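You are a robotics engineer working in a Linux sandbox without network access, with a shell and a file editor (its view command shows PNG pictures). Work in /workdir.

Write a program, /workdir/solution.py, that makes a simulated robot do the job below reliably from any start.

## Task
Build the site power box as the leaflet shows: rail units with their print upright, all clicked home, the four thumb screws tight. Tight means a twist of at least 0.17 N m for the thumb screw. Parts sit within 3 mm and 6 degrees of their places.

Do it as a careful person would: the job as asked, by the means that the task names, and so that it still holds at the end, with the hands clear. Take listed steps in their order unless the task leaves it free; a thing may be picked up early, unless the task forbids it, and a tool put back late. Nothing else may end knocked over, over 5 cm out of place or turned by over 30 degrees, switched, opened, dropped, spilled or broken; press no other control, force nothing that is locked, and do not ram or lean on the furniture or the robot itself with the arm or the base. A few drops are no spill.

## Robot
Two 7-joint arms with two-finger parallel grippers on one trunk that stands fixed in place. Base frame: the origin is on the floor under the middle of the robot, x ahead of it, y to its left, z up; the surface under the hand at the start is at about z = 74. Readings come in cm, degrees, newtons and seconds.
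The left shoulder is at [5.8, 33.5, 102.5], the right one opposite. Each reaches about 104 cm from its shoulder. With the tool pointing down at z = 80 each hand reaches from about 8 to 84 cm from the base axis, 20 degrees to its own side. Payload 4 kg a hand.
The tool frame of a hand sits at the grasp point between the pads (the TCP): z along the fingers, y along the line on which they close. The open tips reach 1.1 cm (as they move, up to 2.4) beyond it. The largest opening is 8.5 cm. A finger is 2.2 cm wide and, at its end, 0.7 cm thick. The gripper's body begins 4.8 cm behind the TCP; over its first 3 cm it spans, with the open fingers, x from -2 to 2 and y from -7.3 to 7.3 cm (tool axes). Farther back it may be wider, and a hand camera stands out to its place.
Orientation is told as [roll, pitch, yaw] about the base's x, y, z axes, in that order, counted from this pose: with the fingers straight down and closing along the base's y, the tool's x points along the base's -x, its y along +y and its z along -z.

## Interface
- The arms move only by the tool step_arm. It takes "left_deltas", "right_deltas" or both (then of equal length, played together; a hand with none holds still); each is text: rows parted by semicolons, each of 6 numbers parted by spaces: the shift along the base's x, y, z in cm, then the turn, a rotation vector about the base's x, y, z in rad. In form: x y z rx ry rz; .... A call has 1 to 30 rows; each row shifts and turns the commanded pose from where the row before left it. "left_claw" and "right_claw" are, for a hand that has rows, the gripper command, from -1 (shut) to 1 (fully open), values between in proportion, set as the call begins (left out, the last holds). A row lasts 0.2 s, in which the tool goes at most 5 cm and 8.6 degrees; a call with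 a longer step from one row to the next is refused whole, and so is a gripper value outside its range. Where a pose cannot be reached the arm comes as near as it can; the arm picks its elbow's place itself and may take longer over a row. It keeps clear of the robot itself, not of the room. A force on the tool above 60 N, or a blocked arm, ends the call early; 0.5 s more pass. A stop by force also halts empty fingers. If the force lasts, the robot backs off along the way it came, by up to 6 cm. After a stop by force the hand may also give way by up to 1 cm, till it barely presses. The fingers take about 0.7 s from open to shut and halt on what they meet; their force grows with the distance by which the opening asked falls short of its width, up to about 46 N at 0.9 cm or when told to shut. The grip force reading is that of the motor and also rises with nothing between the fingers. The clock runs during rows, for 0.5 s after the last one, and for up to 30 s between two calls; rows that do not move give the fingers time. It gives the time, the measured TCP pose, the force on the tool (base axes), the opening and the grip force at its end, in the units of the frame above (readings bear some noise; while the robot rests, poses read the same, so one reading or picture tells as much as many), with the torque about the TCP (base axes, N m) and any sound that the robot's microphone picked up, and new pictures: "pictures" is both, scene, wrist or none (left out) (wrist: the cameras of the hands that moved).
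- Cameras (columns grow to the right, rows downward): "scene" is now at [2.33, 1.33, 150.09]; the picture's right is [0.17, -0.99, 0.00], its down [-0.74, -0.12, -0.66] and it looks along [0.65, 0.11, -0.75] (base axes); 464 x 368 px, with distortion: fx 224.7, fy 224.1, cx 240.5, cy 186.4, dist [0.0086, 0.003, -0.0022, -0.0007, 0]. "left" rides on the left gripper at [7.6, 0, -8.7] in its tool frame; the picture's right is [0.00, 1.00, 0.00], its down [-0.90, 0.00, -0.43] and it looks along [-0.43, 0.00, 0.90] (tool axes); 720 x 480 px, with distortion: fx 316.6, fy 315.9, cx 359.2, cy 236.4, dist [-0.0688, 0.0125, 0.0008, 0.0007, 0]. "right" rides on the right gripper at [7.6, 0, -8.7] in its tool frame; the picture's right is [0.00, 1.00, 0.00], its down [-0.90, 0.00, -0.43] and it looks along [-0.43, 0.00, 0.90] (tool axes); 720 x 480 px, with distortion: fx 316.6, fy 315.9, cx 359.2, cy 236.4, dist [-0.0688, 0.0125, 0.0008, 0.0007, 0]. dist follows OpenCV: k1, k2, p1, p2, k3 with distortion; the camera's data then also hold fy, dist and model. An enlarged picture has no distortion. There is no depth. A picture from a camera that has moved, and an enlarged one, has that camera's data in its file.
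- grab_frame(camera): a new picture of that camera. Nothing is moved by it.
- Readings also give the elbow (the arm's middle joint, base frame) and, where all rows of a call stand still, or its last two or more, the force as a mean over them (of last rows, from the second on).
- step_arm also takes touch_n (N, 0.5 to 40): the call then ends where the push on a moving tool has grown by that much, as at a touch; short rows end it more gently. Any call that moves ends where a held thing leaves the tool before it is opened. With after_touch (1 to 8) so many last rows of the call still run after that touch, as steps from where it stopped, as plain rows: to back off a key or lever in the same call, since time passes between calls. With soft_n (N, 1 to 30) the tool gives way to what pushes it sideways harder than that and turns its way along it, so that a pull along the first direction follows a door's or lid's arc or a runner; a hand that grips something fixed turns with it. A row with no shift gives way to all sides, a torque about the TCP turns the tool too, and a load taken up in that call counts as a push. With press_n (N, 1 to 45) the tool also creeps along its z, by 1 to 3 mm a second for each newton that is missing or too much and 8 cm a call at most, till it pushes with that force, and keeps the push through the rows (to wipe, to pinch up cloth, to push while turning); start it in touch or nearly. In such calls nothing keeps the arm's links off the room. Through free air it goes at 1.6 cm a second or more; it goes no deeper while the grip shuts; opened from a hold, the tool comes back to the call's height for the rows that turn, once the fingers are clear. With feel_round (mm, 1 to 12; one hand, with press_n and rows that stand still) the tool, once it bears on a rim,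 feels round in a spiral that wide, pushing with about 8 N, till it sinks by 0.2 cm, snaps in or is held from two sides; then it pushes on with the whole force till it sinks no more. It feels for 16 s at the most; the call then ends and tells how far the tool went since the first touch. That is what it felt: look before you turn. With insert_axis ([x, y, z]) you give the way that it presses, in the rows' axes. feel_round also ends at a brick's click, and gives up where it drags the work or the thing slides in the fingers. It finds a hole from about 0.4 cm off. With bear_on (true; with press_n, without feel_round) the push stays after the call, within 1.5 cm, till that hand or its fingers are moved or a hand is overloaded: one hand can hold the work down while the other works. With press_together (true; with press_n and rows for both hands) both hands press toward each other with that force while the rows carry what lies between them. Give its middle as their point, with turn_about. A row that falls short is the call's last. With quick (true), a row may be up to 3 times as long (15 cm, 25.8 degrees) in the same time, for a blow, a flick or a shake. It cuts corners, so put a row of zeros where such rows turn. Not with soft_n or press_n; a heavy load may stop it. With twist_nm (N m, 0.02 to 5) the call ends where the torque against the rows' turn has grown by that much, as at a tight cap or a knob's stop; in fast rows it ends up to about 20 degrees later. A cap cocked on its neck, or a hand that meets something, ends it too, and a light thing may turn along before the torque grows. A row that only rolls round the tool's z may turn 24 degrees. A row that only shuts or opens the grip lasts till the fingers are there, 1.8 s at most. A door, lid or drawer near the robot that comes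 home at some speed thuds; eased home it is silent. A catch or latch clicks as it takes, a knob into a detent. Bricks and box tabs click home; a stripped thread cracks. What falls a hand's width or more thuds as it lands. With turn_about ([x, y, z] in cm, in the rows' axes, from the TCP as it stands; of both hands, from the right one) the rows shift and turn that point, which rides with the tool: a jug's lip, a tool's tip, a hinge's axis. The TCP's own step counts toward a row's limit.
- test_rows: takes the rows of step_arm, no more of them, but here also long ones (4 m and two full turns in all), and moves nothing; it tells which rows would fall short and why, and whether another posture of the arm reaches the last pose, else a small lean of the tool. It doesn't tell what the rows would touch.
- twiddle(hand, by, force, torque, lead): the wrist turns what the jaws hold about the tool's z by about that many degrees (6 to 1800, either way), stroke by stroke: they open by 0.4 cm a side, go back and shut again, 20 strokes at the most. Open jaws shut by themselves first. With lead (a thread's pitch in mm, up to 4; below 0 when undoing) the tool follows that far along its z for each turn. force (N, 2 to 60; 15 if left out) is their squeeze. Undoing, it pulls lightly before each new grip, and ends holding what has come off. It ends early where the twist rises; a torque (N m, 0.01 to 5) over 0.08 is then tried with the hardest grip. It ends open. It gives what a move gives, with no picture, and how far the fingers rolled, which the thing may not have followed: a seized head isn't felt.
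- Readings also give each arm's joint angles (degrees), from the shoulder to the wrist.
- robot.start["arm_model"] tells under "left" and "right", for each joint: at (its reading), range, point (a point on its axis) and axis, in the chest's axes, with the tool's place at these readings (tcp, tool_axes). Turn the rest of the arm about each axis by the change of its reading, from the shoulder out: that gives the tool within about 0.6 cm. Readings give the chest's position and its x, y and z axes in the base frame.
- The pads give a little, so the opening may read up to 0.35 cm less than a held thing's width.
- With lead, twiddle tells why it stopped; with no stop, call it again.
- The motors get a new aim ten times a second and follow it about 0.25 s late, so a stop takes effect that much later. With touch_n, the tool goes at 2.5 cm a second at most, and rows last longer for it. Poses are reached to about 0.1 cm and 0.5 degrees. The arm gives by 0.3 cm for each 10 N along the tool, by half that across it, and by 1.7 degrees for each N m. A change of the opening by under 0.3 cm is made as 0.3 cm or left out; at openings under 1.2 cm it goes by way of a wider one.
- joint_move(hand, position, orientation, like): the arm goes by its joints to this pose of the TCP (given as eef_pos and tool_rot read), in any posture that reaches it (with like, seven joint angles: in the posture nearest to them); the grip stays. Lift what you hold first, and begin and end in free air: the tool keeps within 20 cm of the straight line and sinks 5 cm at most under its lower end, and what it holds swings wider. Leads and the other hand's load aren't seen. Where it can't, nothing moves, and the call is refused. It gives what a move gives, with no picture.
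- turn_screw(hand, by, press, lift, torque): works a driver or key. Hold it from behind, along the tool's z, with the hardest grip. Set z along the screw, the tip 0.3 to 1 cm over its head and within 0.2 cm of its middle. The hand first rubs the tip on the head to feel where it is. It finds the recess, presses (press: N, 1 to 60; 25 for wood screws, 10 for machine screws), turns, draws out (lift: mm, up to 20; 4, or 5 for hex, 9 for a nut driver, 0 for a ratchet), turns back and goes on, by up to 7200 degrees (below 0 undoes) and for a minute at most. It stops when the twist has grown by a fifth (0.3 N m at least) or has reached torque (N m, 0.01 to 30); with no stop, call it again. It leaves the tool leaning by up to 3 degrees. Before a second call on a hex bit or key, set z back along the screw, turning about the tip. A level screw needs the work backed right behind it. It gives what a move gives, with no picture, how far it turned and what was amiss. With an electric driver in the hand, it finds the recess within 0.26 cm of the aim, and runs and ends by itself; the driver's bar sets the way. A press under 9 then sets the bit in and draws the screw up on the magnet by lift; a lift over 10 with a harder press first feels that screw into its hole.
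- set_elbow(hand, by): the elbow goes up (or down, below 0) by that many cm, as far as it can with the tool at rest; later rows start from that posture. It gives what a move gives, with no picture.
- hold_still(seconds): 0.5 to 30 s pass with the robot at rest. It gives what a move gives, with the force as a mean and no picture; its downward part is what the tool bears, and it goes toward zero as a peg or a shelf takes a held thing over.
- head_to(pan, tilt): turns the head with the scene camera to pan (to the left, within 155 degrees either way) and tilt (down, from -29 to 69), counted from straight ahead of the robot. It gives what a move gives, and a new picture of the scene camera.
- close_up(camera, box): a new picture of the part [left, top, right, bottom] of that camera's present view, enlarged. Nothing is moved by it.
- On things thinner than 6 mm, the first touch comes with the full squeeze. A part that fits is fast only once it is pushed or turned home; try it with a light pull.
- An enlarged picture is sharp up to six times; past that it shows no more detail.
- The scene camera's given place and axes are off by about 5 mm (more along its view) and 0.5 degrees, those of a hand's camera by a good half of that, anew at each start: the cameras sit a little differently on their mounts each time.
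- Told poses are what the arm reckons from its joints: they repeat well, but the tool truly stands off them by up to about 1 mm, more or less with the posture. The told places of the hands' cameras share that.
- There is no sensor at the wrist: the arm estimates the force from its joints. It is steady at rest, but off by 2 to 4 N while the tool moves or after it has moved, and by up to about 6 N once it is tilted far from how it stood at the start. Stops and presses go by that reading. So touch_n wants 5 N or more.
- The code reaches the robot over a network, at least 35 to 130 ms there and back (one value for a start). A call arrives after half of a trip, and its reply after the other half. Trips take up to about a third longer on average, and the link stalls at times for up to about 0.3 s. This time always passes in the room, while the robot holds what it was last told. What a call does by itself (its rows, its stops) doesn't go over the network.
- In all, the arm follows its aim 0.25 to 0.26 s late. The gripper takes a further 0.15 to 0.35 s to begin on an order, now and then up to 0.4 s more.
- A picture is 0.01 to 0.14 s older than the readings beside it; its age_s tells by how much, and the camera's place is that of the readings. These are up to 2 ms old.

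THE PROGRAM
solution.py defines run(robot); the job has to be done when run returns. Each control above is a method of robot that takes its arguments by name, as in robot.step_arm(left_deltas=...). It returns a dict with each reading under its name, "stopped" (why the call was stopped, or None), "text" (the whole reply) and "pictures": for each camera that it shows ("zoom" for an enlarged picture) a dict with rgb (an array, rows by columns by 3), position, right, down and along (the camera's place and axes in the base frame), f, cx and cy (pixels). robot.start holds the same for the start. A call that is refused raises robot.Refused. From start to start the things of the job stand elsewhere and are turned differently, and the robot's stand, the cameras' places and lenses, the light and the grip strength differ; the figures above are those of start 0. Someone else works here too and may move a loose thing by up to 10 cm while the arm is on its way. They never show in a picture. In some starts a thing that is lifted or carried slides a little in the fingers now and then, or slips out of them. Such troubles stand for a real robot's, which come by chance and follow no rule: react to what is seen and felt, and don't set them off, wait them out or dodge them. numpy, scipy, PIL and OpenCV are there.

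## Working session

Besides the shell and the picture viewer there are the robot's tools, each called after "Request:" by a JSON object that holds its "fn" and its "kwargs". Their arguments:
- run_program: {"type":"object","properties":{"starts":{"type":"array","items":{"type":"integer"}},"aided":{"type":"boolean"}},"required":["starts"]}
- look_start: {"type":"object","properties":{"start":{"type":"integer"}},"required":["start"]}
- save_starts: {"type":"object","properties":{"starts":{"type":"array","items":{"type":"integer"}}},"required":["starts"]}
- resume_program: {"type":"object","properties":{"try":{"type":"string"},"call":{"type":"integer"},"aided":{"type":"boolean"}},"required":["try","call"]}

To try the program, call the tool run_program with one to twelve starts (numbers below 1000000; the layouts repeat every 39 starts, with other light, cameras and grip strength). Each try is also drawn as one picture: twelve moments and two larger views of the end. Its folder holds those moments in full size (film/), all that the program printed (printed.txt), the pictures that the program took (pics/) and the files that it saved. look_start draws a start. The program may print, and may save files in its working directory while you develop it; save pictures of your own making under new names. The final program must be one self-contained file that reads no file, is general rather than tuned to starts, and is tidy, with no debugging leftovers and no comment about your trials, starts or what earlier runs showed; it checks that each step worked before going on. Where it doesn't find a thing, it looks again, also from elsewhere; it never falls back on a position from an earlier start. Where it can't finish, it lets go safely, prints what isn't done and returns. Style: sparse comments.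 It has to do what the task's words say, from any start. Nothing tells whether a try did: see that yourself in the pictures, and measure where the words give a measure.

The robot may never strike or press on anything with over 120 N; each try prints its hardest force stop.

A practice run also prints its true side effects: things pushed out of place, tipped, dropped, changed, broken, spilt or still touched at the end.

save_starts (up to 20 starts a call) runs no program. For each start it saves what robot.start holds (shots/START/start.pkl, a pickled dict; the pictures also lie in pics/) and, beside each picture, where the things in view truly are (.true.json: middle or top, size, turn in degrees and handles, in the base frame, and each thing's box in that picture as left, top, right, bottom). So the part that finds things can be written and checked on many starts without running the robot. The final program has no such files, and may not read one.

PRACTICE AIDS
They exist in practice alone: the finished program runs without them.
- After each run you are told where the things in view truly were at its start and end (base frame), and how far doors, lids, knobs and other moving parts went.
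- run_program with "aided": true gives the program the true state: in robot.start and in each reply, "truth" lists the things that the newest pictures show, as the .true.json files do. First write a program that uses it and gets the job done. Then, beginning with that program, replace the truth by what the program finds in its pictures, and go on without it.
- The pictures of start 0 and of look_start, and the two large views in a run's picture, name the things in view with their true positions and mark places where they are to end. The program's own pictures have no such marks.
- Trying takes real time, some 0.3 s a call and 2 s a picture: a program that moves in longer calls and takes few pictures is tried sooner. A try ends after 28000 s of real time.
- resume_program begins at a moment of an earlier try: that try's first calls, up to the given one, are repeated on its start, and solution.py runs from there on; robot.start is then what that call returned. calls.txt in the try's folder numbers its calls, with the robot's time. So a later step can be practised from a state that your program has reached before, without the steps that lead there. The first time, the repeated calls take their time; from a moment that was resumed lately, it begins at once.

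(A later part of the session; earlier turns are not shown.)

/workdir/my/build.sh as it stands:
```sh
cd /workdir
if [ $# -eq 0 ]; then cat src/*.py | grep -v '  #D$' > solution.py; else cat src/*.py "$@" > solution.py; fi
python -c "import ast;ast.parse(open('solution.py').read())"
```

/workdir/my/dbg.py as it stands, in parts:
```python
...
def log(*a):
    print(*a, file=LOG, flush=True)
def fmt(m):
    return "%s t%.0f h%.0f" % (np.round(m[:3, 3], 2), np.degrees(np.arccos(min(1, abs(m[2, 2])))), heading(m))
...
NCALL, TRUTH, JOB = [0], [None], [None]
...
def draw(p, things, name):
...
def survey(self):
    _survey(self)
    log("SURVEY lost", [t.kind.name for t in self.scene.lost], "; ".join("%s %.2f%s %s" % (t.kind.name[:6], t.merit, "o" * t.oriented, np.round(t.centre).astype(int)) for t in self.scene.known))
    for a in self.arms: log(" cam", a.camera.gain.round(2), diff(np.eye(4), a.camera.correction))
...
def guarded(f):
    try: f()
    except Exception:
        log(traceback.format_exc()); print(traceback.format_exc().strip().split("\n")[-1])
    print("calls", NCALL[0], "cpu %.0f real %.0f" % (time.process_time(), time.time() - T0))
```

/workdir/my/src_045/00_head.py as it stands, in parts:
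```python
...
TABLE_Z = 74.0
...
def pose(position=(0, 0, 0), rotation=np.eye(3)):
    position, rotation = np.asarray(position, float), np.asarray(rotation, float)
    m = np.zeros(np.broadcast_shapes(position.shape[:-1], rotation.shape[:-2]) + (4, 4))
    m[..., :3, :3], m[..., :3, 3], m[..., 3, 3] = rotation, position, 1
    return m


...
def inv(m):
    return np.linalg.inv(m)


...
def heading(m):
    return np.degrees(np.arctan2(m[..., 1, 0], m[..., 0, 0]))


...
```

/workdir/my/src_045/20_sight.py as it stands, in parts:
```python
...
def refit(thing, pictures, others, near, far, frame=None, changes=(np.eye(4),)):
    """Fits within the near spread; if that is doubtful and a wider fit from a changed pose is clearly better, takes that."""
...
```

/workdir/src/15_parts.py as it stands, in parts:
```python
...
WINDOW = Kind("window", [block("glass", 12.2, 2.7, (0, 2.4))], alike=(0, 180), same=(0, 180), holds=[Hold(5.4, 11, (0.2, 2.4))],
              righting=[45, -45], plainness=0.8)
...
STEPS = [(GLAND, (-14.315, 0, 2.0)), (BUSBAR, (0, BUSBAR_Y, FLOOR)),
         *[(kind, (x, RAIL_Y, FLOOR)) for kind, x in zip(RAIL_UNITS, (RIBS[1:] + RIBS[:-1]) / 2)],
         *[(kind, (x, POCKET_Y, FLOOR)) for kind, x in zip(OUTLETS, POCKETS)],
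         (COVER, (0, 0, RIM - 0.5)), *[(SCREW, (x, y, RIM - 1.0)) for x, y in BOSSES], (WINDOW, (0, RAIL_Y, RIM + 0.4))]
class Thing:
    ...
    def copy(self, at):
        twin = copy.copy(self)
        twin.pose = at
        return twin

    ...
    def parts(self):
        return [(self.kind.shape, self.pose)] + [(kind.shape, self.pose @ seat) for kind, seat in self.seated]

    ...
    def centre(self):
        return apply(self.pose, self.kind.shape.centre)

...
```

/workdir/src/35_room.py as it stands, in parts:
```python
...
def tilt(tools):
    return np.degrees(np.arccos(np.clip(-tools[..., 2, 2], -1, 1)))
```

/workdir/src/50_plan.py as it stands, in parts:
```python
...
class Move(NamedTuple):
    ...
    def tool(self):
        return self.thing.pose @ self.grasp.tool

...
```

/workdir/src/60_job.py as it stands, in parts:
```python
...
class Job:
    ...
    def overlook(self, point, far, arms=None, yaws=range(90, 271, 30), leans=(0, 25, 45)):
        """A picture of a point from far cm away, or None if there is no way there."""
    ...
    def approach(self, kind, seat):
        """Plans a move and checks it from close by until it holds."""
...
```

```bash
cd /workdir && cat src/20_sight.py; cat my/dbg.py
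```

```text
# ---------------------------------------------------------------- seeing

def camera_pose(shot):
    u, _, v = np.linalg.svd(np.c_[shot["right"], shot["down"], shot["along"]])
    return pose(shot["position"], u @ v)


class Camera:
    """What has been learned about a hand's camera: its error on the mount and its colour balance."""

    def __init__(self):
        self.correction, self.gain = np.eye(4), np.ones(3, np.float32)

    def balance(self, pictures):
        pixels = np.vstack([p.rgb[::4, ::4].reshape(-1, 3) for p in pictures]) + 1.0
        hue = np.log(pixels[:, 1:] / pixels[:, :1])
        chosen = (hue[:, 0] > 0.12) & (hue[:, 0] < 0.7) & (np.abs(hue[:, 0] - hue[:, 1] - 0.08) < 0.25) & (pixels[:, 1] > 60)
        for _ in range(3):
            chosen = (np.linalg.norm(hue - np.median(hue[chosen], 0), axis=1) < 0.12) & (pixels[:, 1] > 60)
        self.gain = (TABLE_TINT / np.median(pixels[chosen], 0)).astype(np.float32)


class Picture:
    def __init__(self, shot, camera, tool, gap, shadow=0.25):
        self.rgb, self.camera, self.told, self.shadow = np.asarray(shot["rgb"]), camera, camera_pose(shot), shadow
        self.focal, self.middle = shot["f"], np.array([shot["cx"], shot["cy"]])
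        self.size = np.array(self.rgb.shape[1::-1])
        self.fingers = (finger_shape(round(gap, 1)), tool)

    @cached_property
    def colours(self):
        """Balanced opponent colours; a channel that is overexposed is at least as bright as the others."""
        balanced, clipped = self.rgb * self.camera.gain, np.clip((np.float32(self.rgb) - 232) / 16, 0, 1)
        balanced += clipped * (balanced.max(-1, keepdims=True) - balanced)
        return opponent(np.where(self.rgb.min(-1, keepdims=True) > 245, np.float32(255), balanced))

    @property
    def pose(self):
        return self.told @ self.camera.correction

    @property
    def eye(self):
        return self.pose[:3, 3]

    def project(self, points):
        local = (points - self.eye) @ self.pose[:3, :3]
        return local[..., :2] / np.maximum(local[..., 2:], 1.0) * self.focal + self.middle

    def shows(self, points, margin=6):
        pixels = self.project(points)
        return np.all((pixels > margin) & (pixels < self.size - margin), -1) & ((points - self.eye) @ self.pose[:3, 2] > 4)

    def rays(self, pixels):
        return np.c_[(pixels - self.middle) / self.focal, np.ones(len(pixels))] @ self.pose[:3, :3].T

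    def on_level(self, pixels, z):
        rays = self.rays(pixels)
        return self.eye + rays * ((z - self.eye[2]) / np.minimum(rays[:, 2:], -0.05))

    def sample(self, pixels):
        pixels = np.float32(pixels)
        return cv2.remap(self.colours, pixels[..., 0], pixels[..., 1], cv2.INTER_LINEAR, borderMode=cv2.BORDER_REPLICATE)

    def suits(self, colour, material, normal, ray):
        """How well colours suit surfaces, allowing for the hand's shadow; glancing or downward faces may mirror anything."""
        mirroring = np.clip(np.maximum(0.45 - np.abs(np.sum(normal * unit(ray), -1)), -0.2 - normal[..., 2]) / 0.2, 0, 1) * (material > 0)
        plain = np.maximum(likeness(colour, material, normal[..., 2] > 0.75), self.shadow * likeness(colour, material, False))
        if np.any(material == GLASS):
            plain = np.maximum(plain, veiled(colour) * (material == GLASS))
        return np.maximum(plain, 0.3 * mirroring)

    def paint(self, image, shape, at, scale, offset=0.0, values=None):
        """Draws a shape into a scaled image, low solids first."""
        solids = [apply(at, points) for points in shape.solids]
        for k in np.argsort([points[:, 2].max() for points in solids]):
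            corners = cv2.convexHull(np.int32((((self.project(solids[k]) + 0.5) * scale - 0.5) - offset) * 8))
            cv2.fillConvexPoly(image, corners, int(shape.material[k] + 1 if values is None else values[k]), shift=3)


class Edges:
    """Points on the edges of a thing as a picture should show them, each with the nearby edges that it does show."""

    def __init__(self, thing, others, picture, reach):
        self.picture, eye, own = picture, picture.eye, thing.parts
        spacing = max(4 * np.linalg.norm(thing.centre - eye) / picture.focal, thing.kind.shape.radius / 45)
        found = [(at, *shape.outline(apply(inv(at), eye), spacing)) for shape, at in own]
        points = np.vstack([apply(at, p) for at, p, _ in found])
        along = np.vstack([d @ at[:3, :3].T for at, _, d in found])
        shown = picture.shows(points)
        points, along = points[shown], along[shown]
        across = unit(np.cross(along, points - eye))
        far = np.linalg.norm(points - eye, axis=1)
        aside = across * (1.5 * far / picture.focal)[:, None]
        sides = cast(own + others + [picture.fingers], eye, np.vstack([points - aside, points + aside]))
        depth, material, normal, owner = [v.reshape(2, len(points), *v.shape[1:]) for v in sides]
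        mine = (owner >= 0) & (owner < len(own))
        crease = mine.all(0) & (material[0] == material[1])
        keep = (mine.any(0) & (depth.max(0) > 1 - 0.15 / far) & (mine | (depth > 1 - 0.15 / far)).all(0)
                & np.where(crease, np.sum(normal[0] * normal[1], 1) < 0.6, material[0] != material[1]))
        keep &= ~(crease & (material[0] == BLACK))
        self.points, self.crease, self.count = points[keep], crease[keep], int(keep.sum())
        self.pixel = np.median(far) / picture.focal if self.count else 1.0
        if self.count:
            self.match(along[keep], across[keep], material[:, keep], normal[:, keep], mine[:, keep], reach)

    def match(self, along, across, material, facing, mine, reach):
        picture, pixels = self.picture, self.picture.project(self.points)
        tangent = unit(picture.project(self.points + 0.01 * along) - pixels)
        normal = tangent[:, ::-1] * (1, -1)
        normal *= np.sign(np.sum(normal * (picture.project(self.points + 0.01 * across) - pixels), 1))[:, None]
        self.slope = np.stack([np.sum((picture.project(self.points + 0.001 * e) - pixels) * normal, 1) for e in np.eye(3)], 1) * 1000
        half = int(np.clip(reach / self.pixel, 3, 70)) + 5
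        steps = np.arange(-half, half + 1)
        line = pixels[:, None] + steps[:, None] * normal[:, None]
        profile = np.mean([picture.sample(line + k * tangent[:, None]) for k in (-2.4, -1.2, 0, 1.2, 2.4)], 0)
        rise = np.linalg.norm(gaussian_filter1d(profile, 1.1, axis=1, order=1) * (1, 0.55, 1.3), axis=-1)
        colours, rays = gaussian_filter1d(profile, 0.8, axis=1), (self.points - picture.eye)[:, None]
        suits = [picture.suits(colours, m[:, None], n[:, None], rays) for m, n in zip(material, facing)]
        sides = []
        for k, shift in ((0, 1), (1, -1)):
            expected, opposite = [np.maximum(np.roll(suits[j], 2 * shift, 1), np.roll(suits[j], 4 * shift, 1)) for j in (k, 1 - k)]
            sides.append(np.where(mine[k][:, None], 0.1 + 0.9 * expected, np.maximum(expected, 0.6 - 0.5 * opposite)))
        weight = np.sqrt(sides[0] * sides[1]) ** 1.5 * np.clip((rise - 0.7) / (rise + 2), 0, 1)
        weight[(rise <= np.roll(rise, 1, 1)) | (rise < np.roll(rise, -1, 1)) | (np.abs(steps) > half - 4)] = 0
        best = np.argsort(-weight, axis=1)[:, :5]
        before, peak, after = [np.take_along_axis(np.roll(rise, k, 1), best, 1) for k in (1, 0, -1)]
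        self.offsets = steps[best] + np.clip(0.5 * (before - after) / np.minimum(before - 2 * peak + after, -1e-6), -0.5, 0.5)
        self.weights = np.take_along_axis(weight, best, 1) * np.where(self.crease, 0.3, 1)[:, None]

    def jacobian(self, frame):
        return np.c_[self.slope @ frame[:3, :3], np.cross(self.points - frame[:3, 3], self.slope) @ frame[:3, :3]]

    def pull(self, shift, blur):
        """For each point: where the picture wants it, and how firmly."""
        blur = max(blur / self.pixel, 0.7)
        shares = self.weights * np.exp(-((self.offsets - shift[:, None]) / blur) ** 2 / 2)
        total = shares.sum(1)
        firmness = total / (total + 0.15) / blur ** 2 / max(2.0, self.count / 60)
        return np.sum(shares * self.offsets, 1) / (total + 1e-9), firmness

    def support(self, slack=0.06):
        """The share of the outline that the picture bears out, and the number of points tried."""
        if not self.count or self.crease.all():
            return 0.0, 0
        near = self.weights * np.exp(-(self.offsets / max(slack / self.pixel, 1.3)) ** 2 / 2)
        return float(np.mean(np.minimum(near.max(1)[~self.crease] / 0.3, 1))), int(np.sum(~self.crease))


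ON_TABLE = np.r_[2, 2, 0.004, np.radians([0.03, 0.03, 15])]
ANYHOW = np.r_[0.8, 0.8, 0.8, np.radians([12, 12, 12])]
NUDGED = ON_TABLE * (0.25, 0.25, 1, 1, 1, 0.4)
IN_HAND = np.r_[0.12, 0.05, 0.1, np.radians([0.4, 0.8, 0.4])]
SLID = IN_HAND * (2, 1, 4, 1, 7, 1)
SLIDES = [pose((0, 0, out), turn("y", degrees)) for out in (0, 0.8) for degrees in (0, -12, 12, -25, 25, -40, 40)]
ROUGH, FINE = (0.6, 0.3, 0.14, 0.06, 0.03), (0.25, 0.1, 0.04, 0.02)


def fit(thing, pictures, others, spread=ON_TABLE, frame=None, blurs=ROUGH):
    """Moves a thing to where the pictures show its edges, as far as the spread about the frame allows."""
    start, state = thing.pose, np.zeros(6)
    frame = pose(thing.centre) if frame is None else frame
    for blur in blurs:
        views = [e for e in (Edges(thing, others, p, 2.5 * blur) for p in pictures) if e.count]
        jacobians, step = [e.jacobian(frame @ pose(state[:3])) for e in views], np.zeros(6)
        for sharpening in (1, 1, 0.8, 0.8, 0.6, 0.6):
            stiffness, force = np.diag(spread ** -2.0), -state / spread ** 2
            for e, j in zip(views, jacobians):
                wanted, firmness = e.pull(j @ step, blur * sharpening)
                stiffness, force = stiffness + j.T @ (j * firmness[:, None]), force + j.T @ (firmness * wanted)
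            step = np.linalg.solve(stiffness, force)
        state += step
        thing.pose = frame @ twist(state) @ inv(frame) @ start


def support(thing, pictures, others, slack=0.06):
    shares, counts = np.array([Edges(thing, others, p, 3 * slack).support(slack) for p in pictures]).T
    return shares @ counts / max(counts.sum(), 1), int(counts.sum())


def covering(thing, picture, count, border=0.0):
    """About count pixels over a thing's box in a picture, and the area that each stands for."""
    corners = picture.project(apply(thing.pose, thing.kind.shape.corners))
    low, high = corners.min(0) - border * np.ptp(corners, axis=0), corners.max(0) + border * np.ptp(corners, axis=0)
    step = np.sqrt(np.prod(high - low) / count)
    return grid(*[np.arange(a, b, step) for a, b in zip(low, high)]), (step * np.linalg.norm(thing.centre - picture.eye) / picture.focal) ** 2


def compare(thing, others, picture, pixels):
    """At each pixel: the material expected, how well the colour suits it, and whether the thing itself should show."""
    rays = picture.rays(pixels)
    _, material, normal, owner = cast(thing.parts + others + [picture.fingers], picture.eye, picture.eye + 20 * rays)
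    inside = np.all((pixels > 3) & (pixels < picture.size - 4), -1)
    suits = picture.suits(picture.sample(pixels[None])[0], material, normal, rays)
    return material, suits * inside, inside & (owner >= 0) & (owner < len(thing.parts))


def exposure(thing, picture, others):
    """The share of a thing that a picture should show."""
    if not picture.shows(apply(thing.pose, thing.kind.shape.corners), -100).any():
        return 0.0
    pixels, _ = covering(thing, picture, 300)
    whole = cast(thing.parts, picture.eye, picture.eye + 20 * picture.rays(pixels))[3] >= 0
    return compare(thing, others, picture, pixels)[2].sum() / max(whole.sum(), 1)


def judge(thing, pictures, others, slack=0.1):
    """How well outline and colours in the pictures bear out a thing's pose, from 0 to 1."""
    found = [compare(thing, others, p, covering(thing, p, 400)[0]) for p in pictures]
    suits = np.concatenate([np.minimum(suits[shown] / 0.4, 1) for _, suits, shown in found])
    return support(thing, pictures, others, slack)[0] * np.sqrt(suits.sum() / max(len(suits), 1))


def explained(thing, pictures, others, like):
    """How well a thing and the others account for the colours around a like thing."""
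    return sum(np.minimum(compare(thing, others, p, covering(like, p, 1500, 0.2)[0])[1], 0.4).mean() for p in pictures) / 0.4


def refit(thing, pictures, others, near, far, frame=None, changes=(np.eye(4),)):
    """Fits within the near spread; if that is doubtful and a wider fit from a changed pose is clearly better, takes that."""
    start, frame = thing.pose, pose(thing.centre) if frame is None else frame
    fit(thing, pictures, others, near, frame, FINE)
    merit, first = judge(thing, pictures, others), thing.copy(thing.pose)
    if merit < 0.82:
        best = merit + 3 * explained(first, pictures, others, first) + 0.15
        for change in changes:
            trial = thing.copy(frame @ change @ inv(frame) @ start)
            fit(trial, pictures, others, far, frame)
            found = judge(trial, pictures, others)
            if found > max(merit, 0.5) and (score := found + 3 * explained(trial, pictures, others, first)) > best:
                thing.pose, best, merit = trial.pose, score, found
    return merit


def orient(thing, pictures, others):
    """Turns a thing to the one of its lookalike poses whose lever, dot or holes show; tells whether one clearly does."""
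    if thing.kind.unmarked:
        return True
    twins = [thing.copy(thing.pose @ by) for by in thing.kind.alike]
    scores = np.zeros(len(twins))
    for picture in pictures:
        pixels, area = covering(thing, picture, 6000)
        materials, suits, _ = map(np.array, zip(*[compare(twin, others, picture, pixels) for twin in twins]))
        marks = np.isin(materials, thing.kind.marks).any(0) & (materials != materials[0]).any(0)
        scores += np.minimum(suits[:, marks] / 0.4, 1).sum(1) * area
    clear = bool(scores.max() - np.sort(scores)[-2] > 0.15)
    if clear:
        thing.pose = twins[scores.argmax()].pose
    return clear


def calibrate(pictures, things, others):
    """Finds the cameras' errors on their mounts from several views of things on the table."""
    cameras = list(dict.fromkeys(p.camera for p in pictures))
    mount_error, arm_error = np.r_[[0.35] * 3, [0.006] * 3], np.r_[[0.04] * 3, [0.0006] * 3]
    unknowns = cameras + pictures + things
    spread = np.concatenate([mount_error] * len(cameras) + [arm_error] * len(pictures) + [ON_TABLE] * len(things))
    starts = [c.correction for c in cameras] + [p.told for p in pictures] + [t.pose for t in things]
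    frames, state = {t: pose(t.centre) for t in things}, np.zeros(len(spread))
    for blur in (0.7, 0.45, 0.25, 0.12, 0.06, 0.03):
        views, step = [], np.zeros(len(spread))
        for picture, thing in itertools.product(pictures, things):
            if picture.shows(thing.centre, -100):
< truncated lines 263-359 >
...."""
    STEP = 4

    def __init__(self, kind, pictures, known, table):
        self.kind, self.pictures, self.maps = kind, pictures, []
        for picture in pictures:
            size = picture.size // self.STEP
            colours = cv2.resize(picture.colours[:size[1] * self.STEP, :size[0] * self.STEP], tuple(size), interpolation=cv2.INTER_AREA)
            rays = picture.rays((grid(np.arange(size[1]), np.arange(size[0]))[:, ::-1] + 0.5) * self.STEP - 0.5)
            chunks = [cast(known + [picture.fingers], picture.eye, picture.eye + 20 * part) for part in np.array_split(rays, 8)]
            depth, material, normal, owner = [np.concatenate(v).reshape(*size[::-1], *v[0].shape[1:]) for v in zip(*chunks)]
            rays = rays.reshape(normal.shape)
            beyond = (owner < 0) & np.any(np.abs((picture.eye + 20 * depth[..., None] * rays)[..., :2] - table) > TABLE_HALF - 0.4, -1)
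            brightest = np.full(len(MATERIALS), 255.0)
            for m in np.unique(material[material != BLACK]):
                brightest[m] = 1.1 * np.percentile(colours[material == m, 0], 75)
            usual = 0
            for shift in ((0, 0), (0, 1), (0, -1), (1, 0), (-1, 0)):
                m, n = np.roll(material, shift, (0, 1)), np.roll(normal, shift, (0, 1))
                glare = np.maximum(colours[..., 0] / brightest[m] - 1, 0) / 0.12
                usual = np.maximum(usual, picture.suits(colours, m, n, rays) * np.exp(-glare ** 2 / 2))
            glinting = cv2.dilate(np.uint8(material == GLASS), np.ones((3, 3))) * (colours[..., 0] > 210)
            usual = np.max([usual, glinting, beyond * likeness(colours, MATERIALS.index("steel"), False)], 0)
            gains = np.zeros((len(MATERIALS), *size[::-1]), np.float32)
            for m in set(kind.shape.material) - {-1}:
                own = np.maximum(likeness(colours, m), 0.6 * likeness(colours, m, False))
                own = np.maximum(own, veiled(colours) * (owner >= 0)) if m == GLASS else own
                gains[m] = np.log((own + 0.1) / (usual + 0.1))
            self.maps.append((gains, np.float32(20 * depth)))

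    def lookup(self, picture, points, depth):
        """The cells of points in a picture, and whether nothing known hides them there."""
        local = apply(np.float32(inv(picture.pose)), points).astype(np.float32)
        cells = (local[..., :2] / np.maximum(local[..., 2:], 1) * picture.focal + picture.middle + 0.5) / self.STEP
        columns, rows = [np.clip(cells[..., k], 0, depth.shape[1 - k] - 1).astype(int) for k in (0, 1)]
        return rows, columns, (np.abs(cells[..., 0] - columns) < 1) & (np.abs(cells[..., 1] - rows) < 1) & (local[..., 2] < depth[rows, columns] + 0.6)

    def scores(self, poses, count=250):
        points, material, normal = self.kind.shape.surface(count)
        placed, total = apply(poses, points), 0
        for picture, (gains, depth) in zip(self.pictures, self.maps):
            rows, columns, shown = self.lookup(picture, placed, depth)
            facing = unit(apply(inv(poses), picture.eye[None])[:, 0] - self.kind.shape.centre) @ normal.T
            total += np.mean(gains[material, rows, columns] * shown * np.maximum(facing, 0), 1)
        return total

    def spots(self, around, relief, count):
        """The places near a point at which most of the kind's colour goes unexplained, as (amount, place)."""
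        amounts, shape = 0, self.kind.shape
        places = around + grid(spaced(-24, 24, 0.6), spaced(-24, 24, 0.6), [0])
        places[:, 2] = relief.under(places, 0) + min(shape.centre[2], 2)
        for picture, (gains, depth) in zip(self.pictures, self.maps):
            size = 0.4 * shape.radius * picture.focal / self.STEP / np.linalg.norm(places.mean(0) - picture.eye)
            rows, columns, shown = self.lookup(picture, places, depth)
            amounts += np.sqrt(cv2.GaussianBlur(np.maximum(gains[self.kind.colour], 0), (0, 0), size)[rows, columns] * shown)
        amounts *= np.exp(-(np.linalg.norm((places - around)[:, :2], axis=1) / 32) ** 2)
        for _ in range(count):
            yield amounts.max() / len(self.pictures), (best := places[amounts.argmax()])
            amounts *= np.linalg.norm(places - best, axis=1) > 1.3 * shape.radius

    def poses(self, spot, relief):
        """Likely poses near a spot, as (score, pose): some with any turn, and one for each side that may be down."""
        sides = np.concatenate([turn("x", (0, 90, 180, 270)), turn("y", (90, 270))])
        found = self.breed(spot, relief, Rotation.random(3000, 0).as_matrix(), np.ones(3), 40, 4)
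        return found + [best for side in sides for best in self.breed(spot, relief, turn("z", np.arange(0, 360, 0.7)) @ side, (0.2, 0.2, 1), 8, 1)]

    def breed(self, spot, relief, turns, freedom, width, count):
        """Improves poses that rest on the relief by random changes, keeping unlike ones."""
        shape, random = self.kind.shape, np.random.default_rng(0)
        middles = spot + 0.25 * shape.radius * random.normal(size=(len(turns), 3))
        points = apply(pose(middles - turns @ shape.centre, turns), shape.surface(250)[0])
        middles[:, 2] += np.percentile(relief.under(points, 0) - points[..., 2], 97, axis=1)
        for spread in (0.3, 0.25, 0.2, 0.15, 0.1, 0.07, 0.05, 0):
            poses = pose(middles - turns @ shape.centre, turns)
            points = apply(poses, shape.surface(250)[0])
            sunk = relief.under(points, 0) - points[..., 2]
            scores = self.scores(poses) - 2 * np.clip(sunk - 0.3, 0, 1).mean(1) - 0.1 * np.maximum(-0.3 - sunk.max(1), 0)
            kept, open_ = [], np.ones(len(poses), bool)
            while len(kept) < (width if spread else count) and open_.any():
                kept.append(k := np.flatnonzero(open_)[scores[open_].argmax()])
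                open_ &= (np.linalg.norm(middles - middles[k], axis=1) > (spread or 0.3) * shape.radius) | (angle(turns, turns[k]) > (100 * spread or 25))
            parents = np.r_[kept, np.repeat(kept, np.linspace(40, 10, len(kept)).astype(int))]
            steps = spread * random.normal(size=(2, len(parents), 3)) * (np.arange(len(parents)) >= len(kept))[:, None]
            turns, middles = spin(steps[0] * freedom) @ turns[parents], middles[parents] + 0.4 * shape.radius * steps[1]
        return list(zip(scores[kept], poses[kept]))


# ======== DEBUG
import time, pickle, traceback, os, re
LOG = open("log.txt", "w")
def log(*a):
    print(*a, file=LOG, flush=True)
def fmt(m):
    return "%s t%.0f h%.0f" % (np.round(m[:3, 3], 2), np.degrees(np.arccos(min(1, abs(m[2, 2])))), heading(m))
def diff(a, b):
    d = inv(a) @ b
    return "%s %s" % (np.round(d[:3, 3], 2), np.round(np.degrees(rotvec(d[:3, :3])), 1))
NCALL, TRUTH, JOB = [0], [None], [None]
_call = Arm.call
def call(self, control, **arguments):
    if control == "joint_move": log("  joints", self.reading("joint angles"), "like", arguments.get("like"), np.round(arguments["position"]), np.round(arguments["orientation"]))
    reply = _call(self, control, **arguments)
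    NCALL[0] += 1
    if reply.get("truth"): TRUTH[0] = reply["truth"]
    opts = {k: (v.count(";") + 1 if isinstance(v, str) else np.round(v, 2).tolist()) for k, v in arguments.items() if k not in ("hand", "camera", "box")}
    extra = [l for l in reply["text"].split("\n") if not re.match(r"(left|right|chest|head|time_s)[_ :]", l) and l.strip() and l != reply["stopped"]]
    if control != "close_up":
        log("#%d %.0fs %s %s" % (NCALL[0], reply["time_s"], control[:5], " ".join("%s=%s" % (k.replace("left_", "L").replace("right_", "R"), v) for k, v in opts.items())),
            "| %s t%.0f F%s g%.2f" % (self.tool[:3, 3].round(2), tilt(self.tool), self.reading("wrist_force").round(0), self.gap),
            "STOP " + re.sub(r"stopped in row|\(\w+ hand\)|; the commanded pose now lies on the row's line, as far along as the tool got", "", reply["stopped"]).replace("the force on the tool changed by as much as was asked", "touch") if reply["stopped"] else "", " / ".join(extra)[:VERBOSE])
    return reply
VERBOSE = 400
Arm.call = call
def draw(p, things, name):
    im = p.rgb.copy()
    for t in things:
        if not p.shows(t.centre, -250): continue
        e = Edges(t, [q for o in things if o is not t for q in o.parts], p, .2)
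        if not e.count: continue
        near = (e.weights * np.exp(-(e.offsets / max(.06 / e.pixel, 1.3)) ** 2 / 2)).max(1)
        for u, n, c in zip(p.project(e.points), near, e.crease):
            cv2.circle(im, tuple((u * 16).round().astype(int)), 12, (0, 255, 255) if c else (255, 0, 255) if n > .15 else (255, 255, 0) if n > .04 else (255, 0, 0), -1, cv2.LINE_AA, 4)
    cv2.imwrite(name, im[..., ::-1], [1, 88])
_picture = Arm.picture
LAST = [None]
def picture(self, box, shadow=0.25):
    p = LAST[0] = _picture(self, box, shadow)
    p.call = NCALL[0]
    d = dict(png=cv2.imencode(".png", p.rgb)[1], told=p.told, f=p.focal, cx=p.middle[0], cy=p.middle[1], tool=self.tool, gap=self.gap, shadow=shadow, arm=self.name,
             held=self.held and KINDS.index(self.held.kind), hold=self.hold, planned=self.held and inv(self.grasp.tool), truth=TRUTH[0], snap=snapshot(JOB[0]))
    pickle.dump(d, open("p%03d.pkl" % NCALL[0], "wb"))
    return LAST[0]
Arm.picture = picture
def truth_error(t):
    if not TRUTH[0] or t.kind in (SCREW, WINDOW, STRIP, LEAFLET): return ""
    d = min([q for q in TRUTH[0] if t.kind.name.split()[0] in q["name"]] or TRUTH[0], key=lambda q: np.linalg.norm(q["centre"] - t.centre))
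    return "e%s" % np.round(t.centre - d["centre"], 1)
_look = Job.look
def look(self, arm, focus, *a):
    for t in self.scene.known: t.merit = None
    before, hold = {t: t.pose for t in self.scene.known}, arm.hold
    r = _look(self, arm, focus, *a)
    draw(LAST[0], self.scene.known + ([arm.held] if arm.held else []), "v%03d.jpg" % NCALL[0])
    log("  look v%03d" % NCALL[0], "odd", [o.round() for o in r], "; ".join("%s %.2f %s" % (t.kind.name[:6], t.merit, "LOST" if t.pose is None else "d%.2f%s %s" % (np.linalg.norm(t.centre - apply(p, t.kind.shape.centre)), "o" * t.oriented, truth_error(t))) for t, p in before.items() if t.merit is not None))
    if arm.held: log("  hold %.2f" % arm.held.merit, np.round(apply(arm.hold, arm.held.kind.shape.centre) - apply(hold, arm.held.kind.shape.centre), 2), np.round(np.degrees(rotvec(arm.hold[:3, :3] @ hold[:3, :3].T)), 1), truth_error(arm.held))
    return r
Job.look = look
_take = Job.take
def take(self, move):
    log("TAKE", move.thing.kind.name, move.arm.name, "PINCH" * (move.grasp.family < -1), "cost %.1f w%.1f tilt %.0f/%.0f" % (move.cost, move.grasp.width, tilt(move.tool), -1 if move.place is None else tilt(move.goal @ move.grasp.tool)), fmt(move.thing.pose), "astray" * move.thing.astray, "->", "seat" if move.anchor else "any" if move.place is None else fmt(move.goal))
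    return _take(self, move)
Job.take = take
_drag = Job.drag
def drag(self, move):
    log("NOTE DRAG", move.thing.kind.name, move.arm.name, "t%.0f" % tilt(move.tool), fmt(move.thing.pose), "->", fmt(move.goal)); _drag(self, move)
Job.drag = drag
_init = Job.__init__
def init(self, robot):
    _init(self, robot); JOB[0] = self
Job.__init__ = init
_search, _lose = Scene.search, Scene.lose
def search(self, *a, **k):
    before = self.lost; _search(self, *a, **k)
    if 0 < len(before) < 8 and len(self.lost) < len(before): log("NOTE search@%d" % NCALL[0], " ".join("%s:%s" % (t.kind.name[:5], "-" if t.pose is None else "%.2f%s" % (t.merit, t.centre.round().astype(int))) for t in before))
_hunt, _recheck = Scene.hunt, Scene.recheck
def hunt(self, thing, pictures, around):
    t0 = time.process_time(); _hunt(self, thing, pictures, around)
    log("NOTE hunt@%d %s %.2f/%.2f" % (NCALL[0], thing.kind.name[:5], thing.merit, thing.score), "-" if thing.pose is None else "%s z%s%s %s" % (thing.centre.round(1), thing.pose[2, :3].round(1), "A" * thing.astray, truth_error(thing)), "%.0fs" % (time.process_time() - t0))
    pickle.dump(dict(kind=KINDS.index(thing.kind), around=around, calls=[p.call for p in pictures], pose=thing.pose), open("h%03d.pkl" % NCALL[0], "wb"))
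    for p in pictures: draw(p, self.known, "v%03d.jpg" % p.call)
def recheck(self, pictures):
    before = self.lost; _recheck(self, pictures)
    for t in before:
        if t.pose is not None: log("NOTE back@%d %s %.2f" % (NCALL[0], t.kind.name[:5], t.merit))
Scene.hunt, Scene.recheck = hunt, recheck
def lose(self, thing, gone=False):
    log("NOTE lost@%d %s %.2f" % (NCALL[0], thing.kind.name[:5], getattr(thing, "merit", None) or 0)); _lose(self, thing, gone)
Scene.search, Scene.lose = search, lose
_survey = Job.survey
def survey(self):
    _survey(self)
    log("SURVEY lost", [t.kind.name for t in self.scene.lost], "; ".join("%s %.2f%s %s" % (t.kind.name[:6], t.merit, "o" * t.oriented, np.round(t.centre).astype(int)) for t in self.scene.known))
    for a in self.arms: log(" cam", a.camera.gain.round(2), diff(np.eye(4), a.camera.correction))
Job.survey = survey
KINDS = [CASE, LEAFLET, STRIP] + [k for k, _ in STEPS]
def snapshot(job):
    s = job.scene
    return dict(table=s.table, active=job.active.name, seated=[(KINDS.index(k), p) for k, p in s.case.seated],
                things=[(KINDS.index(t.kind), t.pose, t.oriented, t.handled) for t in s.things], extra=[(t.astray, t.last, t.former) for t in s.things],
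                joints=[a.reading("joint angles") for a in job.arms], arms=[(a.camera.correction, a.camera.gain, a.mount, a.aim, a.opening) for a in job.arms], call=NCALL[0])
_advance = Job.advance
def advance(self, kind, seat):
    pickle.dump(snapshot(self), open("s%03d.pkl" % NCALL[0], "wb"))
    log("== %s at call %d cpu %.0f real %.0f" % (kind.name, NCALL[0], time.process_time(), time.time() - T0))
    return _advance(self, kind, seat)
Job.advance = advance
T0 = time.time()
def restore(robot, path):
    d = pickle.load(open(path, "rb"))
    first = pickle.load(open("/workdir/shots/0/start.pkl", "rb"))
    class R:
        start = {**first, **{k: v for k, v in robot.start.items() if k != "pictures"}}
        def __getattr__(self, k): return getattr(robot, k)
    job = Job(R())
    job.scene = Scene(d["table"]); job.scene.things = []
    for k, p, o, h in d["things"]:
        t = job.scene.case if KINDS[k] is CASE else Thing(KINDS[k])
        t.pose, t.oriented, t.handled = p, o, h
        job.scene.things.append(t)
    for t, e in zip(job.scene.things, d.get("extra", [])): t.astray, t.last, t.former = e
    job.scene.case.seated = [(KINDS[k], p) for k, p in d["seated"]]
    for a, v in zip(job.arms, d["arms"]): a.camera.correction, a.camera.gain, a.mount, a.aim, a.opening = v
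    job.active = job.arms[HANDS.index(d["active"])]
    NCALL[0] = d["call"]
    return job
def guarded(f):
    try: f()
    except Exception:
        log(traceback.format_exc()); print(traceback.format_exc().strip().split("\n")[-1])
    print("calls", NCALL[0], "cpu %.0f real %.0f" % (time.process_time(), time.time() - T0))
```

```bash
cd /workdir && cat > my/e12.py <<'EOF'


def run(robot):
    def f():
        job = Job(robot); S = job.scene
        job.survey()
        w = next(t for t in S.things if t.kind is WINDOW); first = w.pose
        def off(at): return (inv(first) @ at)[:2, 3].round(2), round(float((heading(inv(first) @ at) + 90) % 180 - 90), 1)
        log("EXP window", fmt(first))
        side = (heading(first) + 90) % 180 + 90
        pics = []
        for far, yaws, leans in [(40, range(90, 271, 30), (0, 25, 45)), (30, range(90, 271, 30), (0, 25, 45)), (28, [side], (0, 25, 45)), (28, [(side) % 180 + 90], (0, 25, 45))]:
            p = job.overlook(np.r_[w.centre[:2], TABLE_Z + 2], far, None, yaws, leans)
            if p is None: log("EXP", far, "none"); continue
            t = w.copy(first); m = S.refit(t, [p], S.parts(w)); pics.append(p)
            draw(p, [t], "w%03d.jpg" % NCALL[0])
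            log("EXP", far, job.active.name, "call", NCALL[0], "eye", (inv(first) @ p.pose)[:3, 3].round(), "merit %.2f" % m, *off(t.pose))
        t = w.copy(first); m = S.refit(t, pics, S.parts(w)); log("EXP all %.2f" % m, *off(t.pose))
        move = job.approach(WINDOW, pose(STEPS[-1][1]))
        log("EXP approach", move.arm.name, "call", NCALL[0], *off(w.pose), "grasp", move.grasp.tool[:3, 3].round(1), "tilt", tilt(move.tool).round())
    guarded(f)
EOF
bash my/build.sh my/dbg.py my/e12.py
```

```text
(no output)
```

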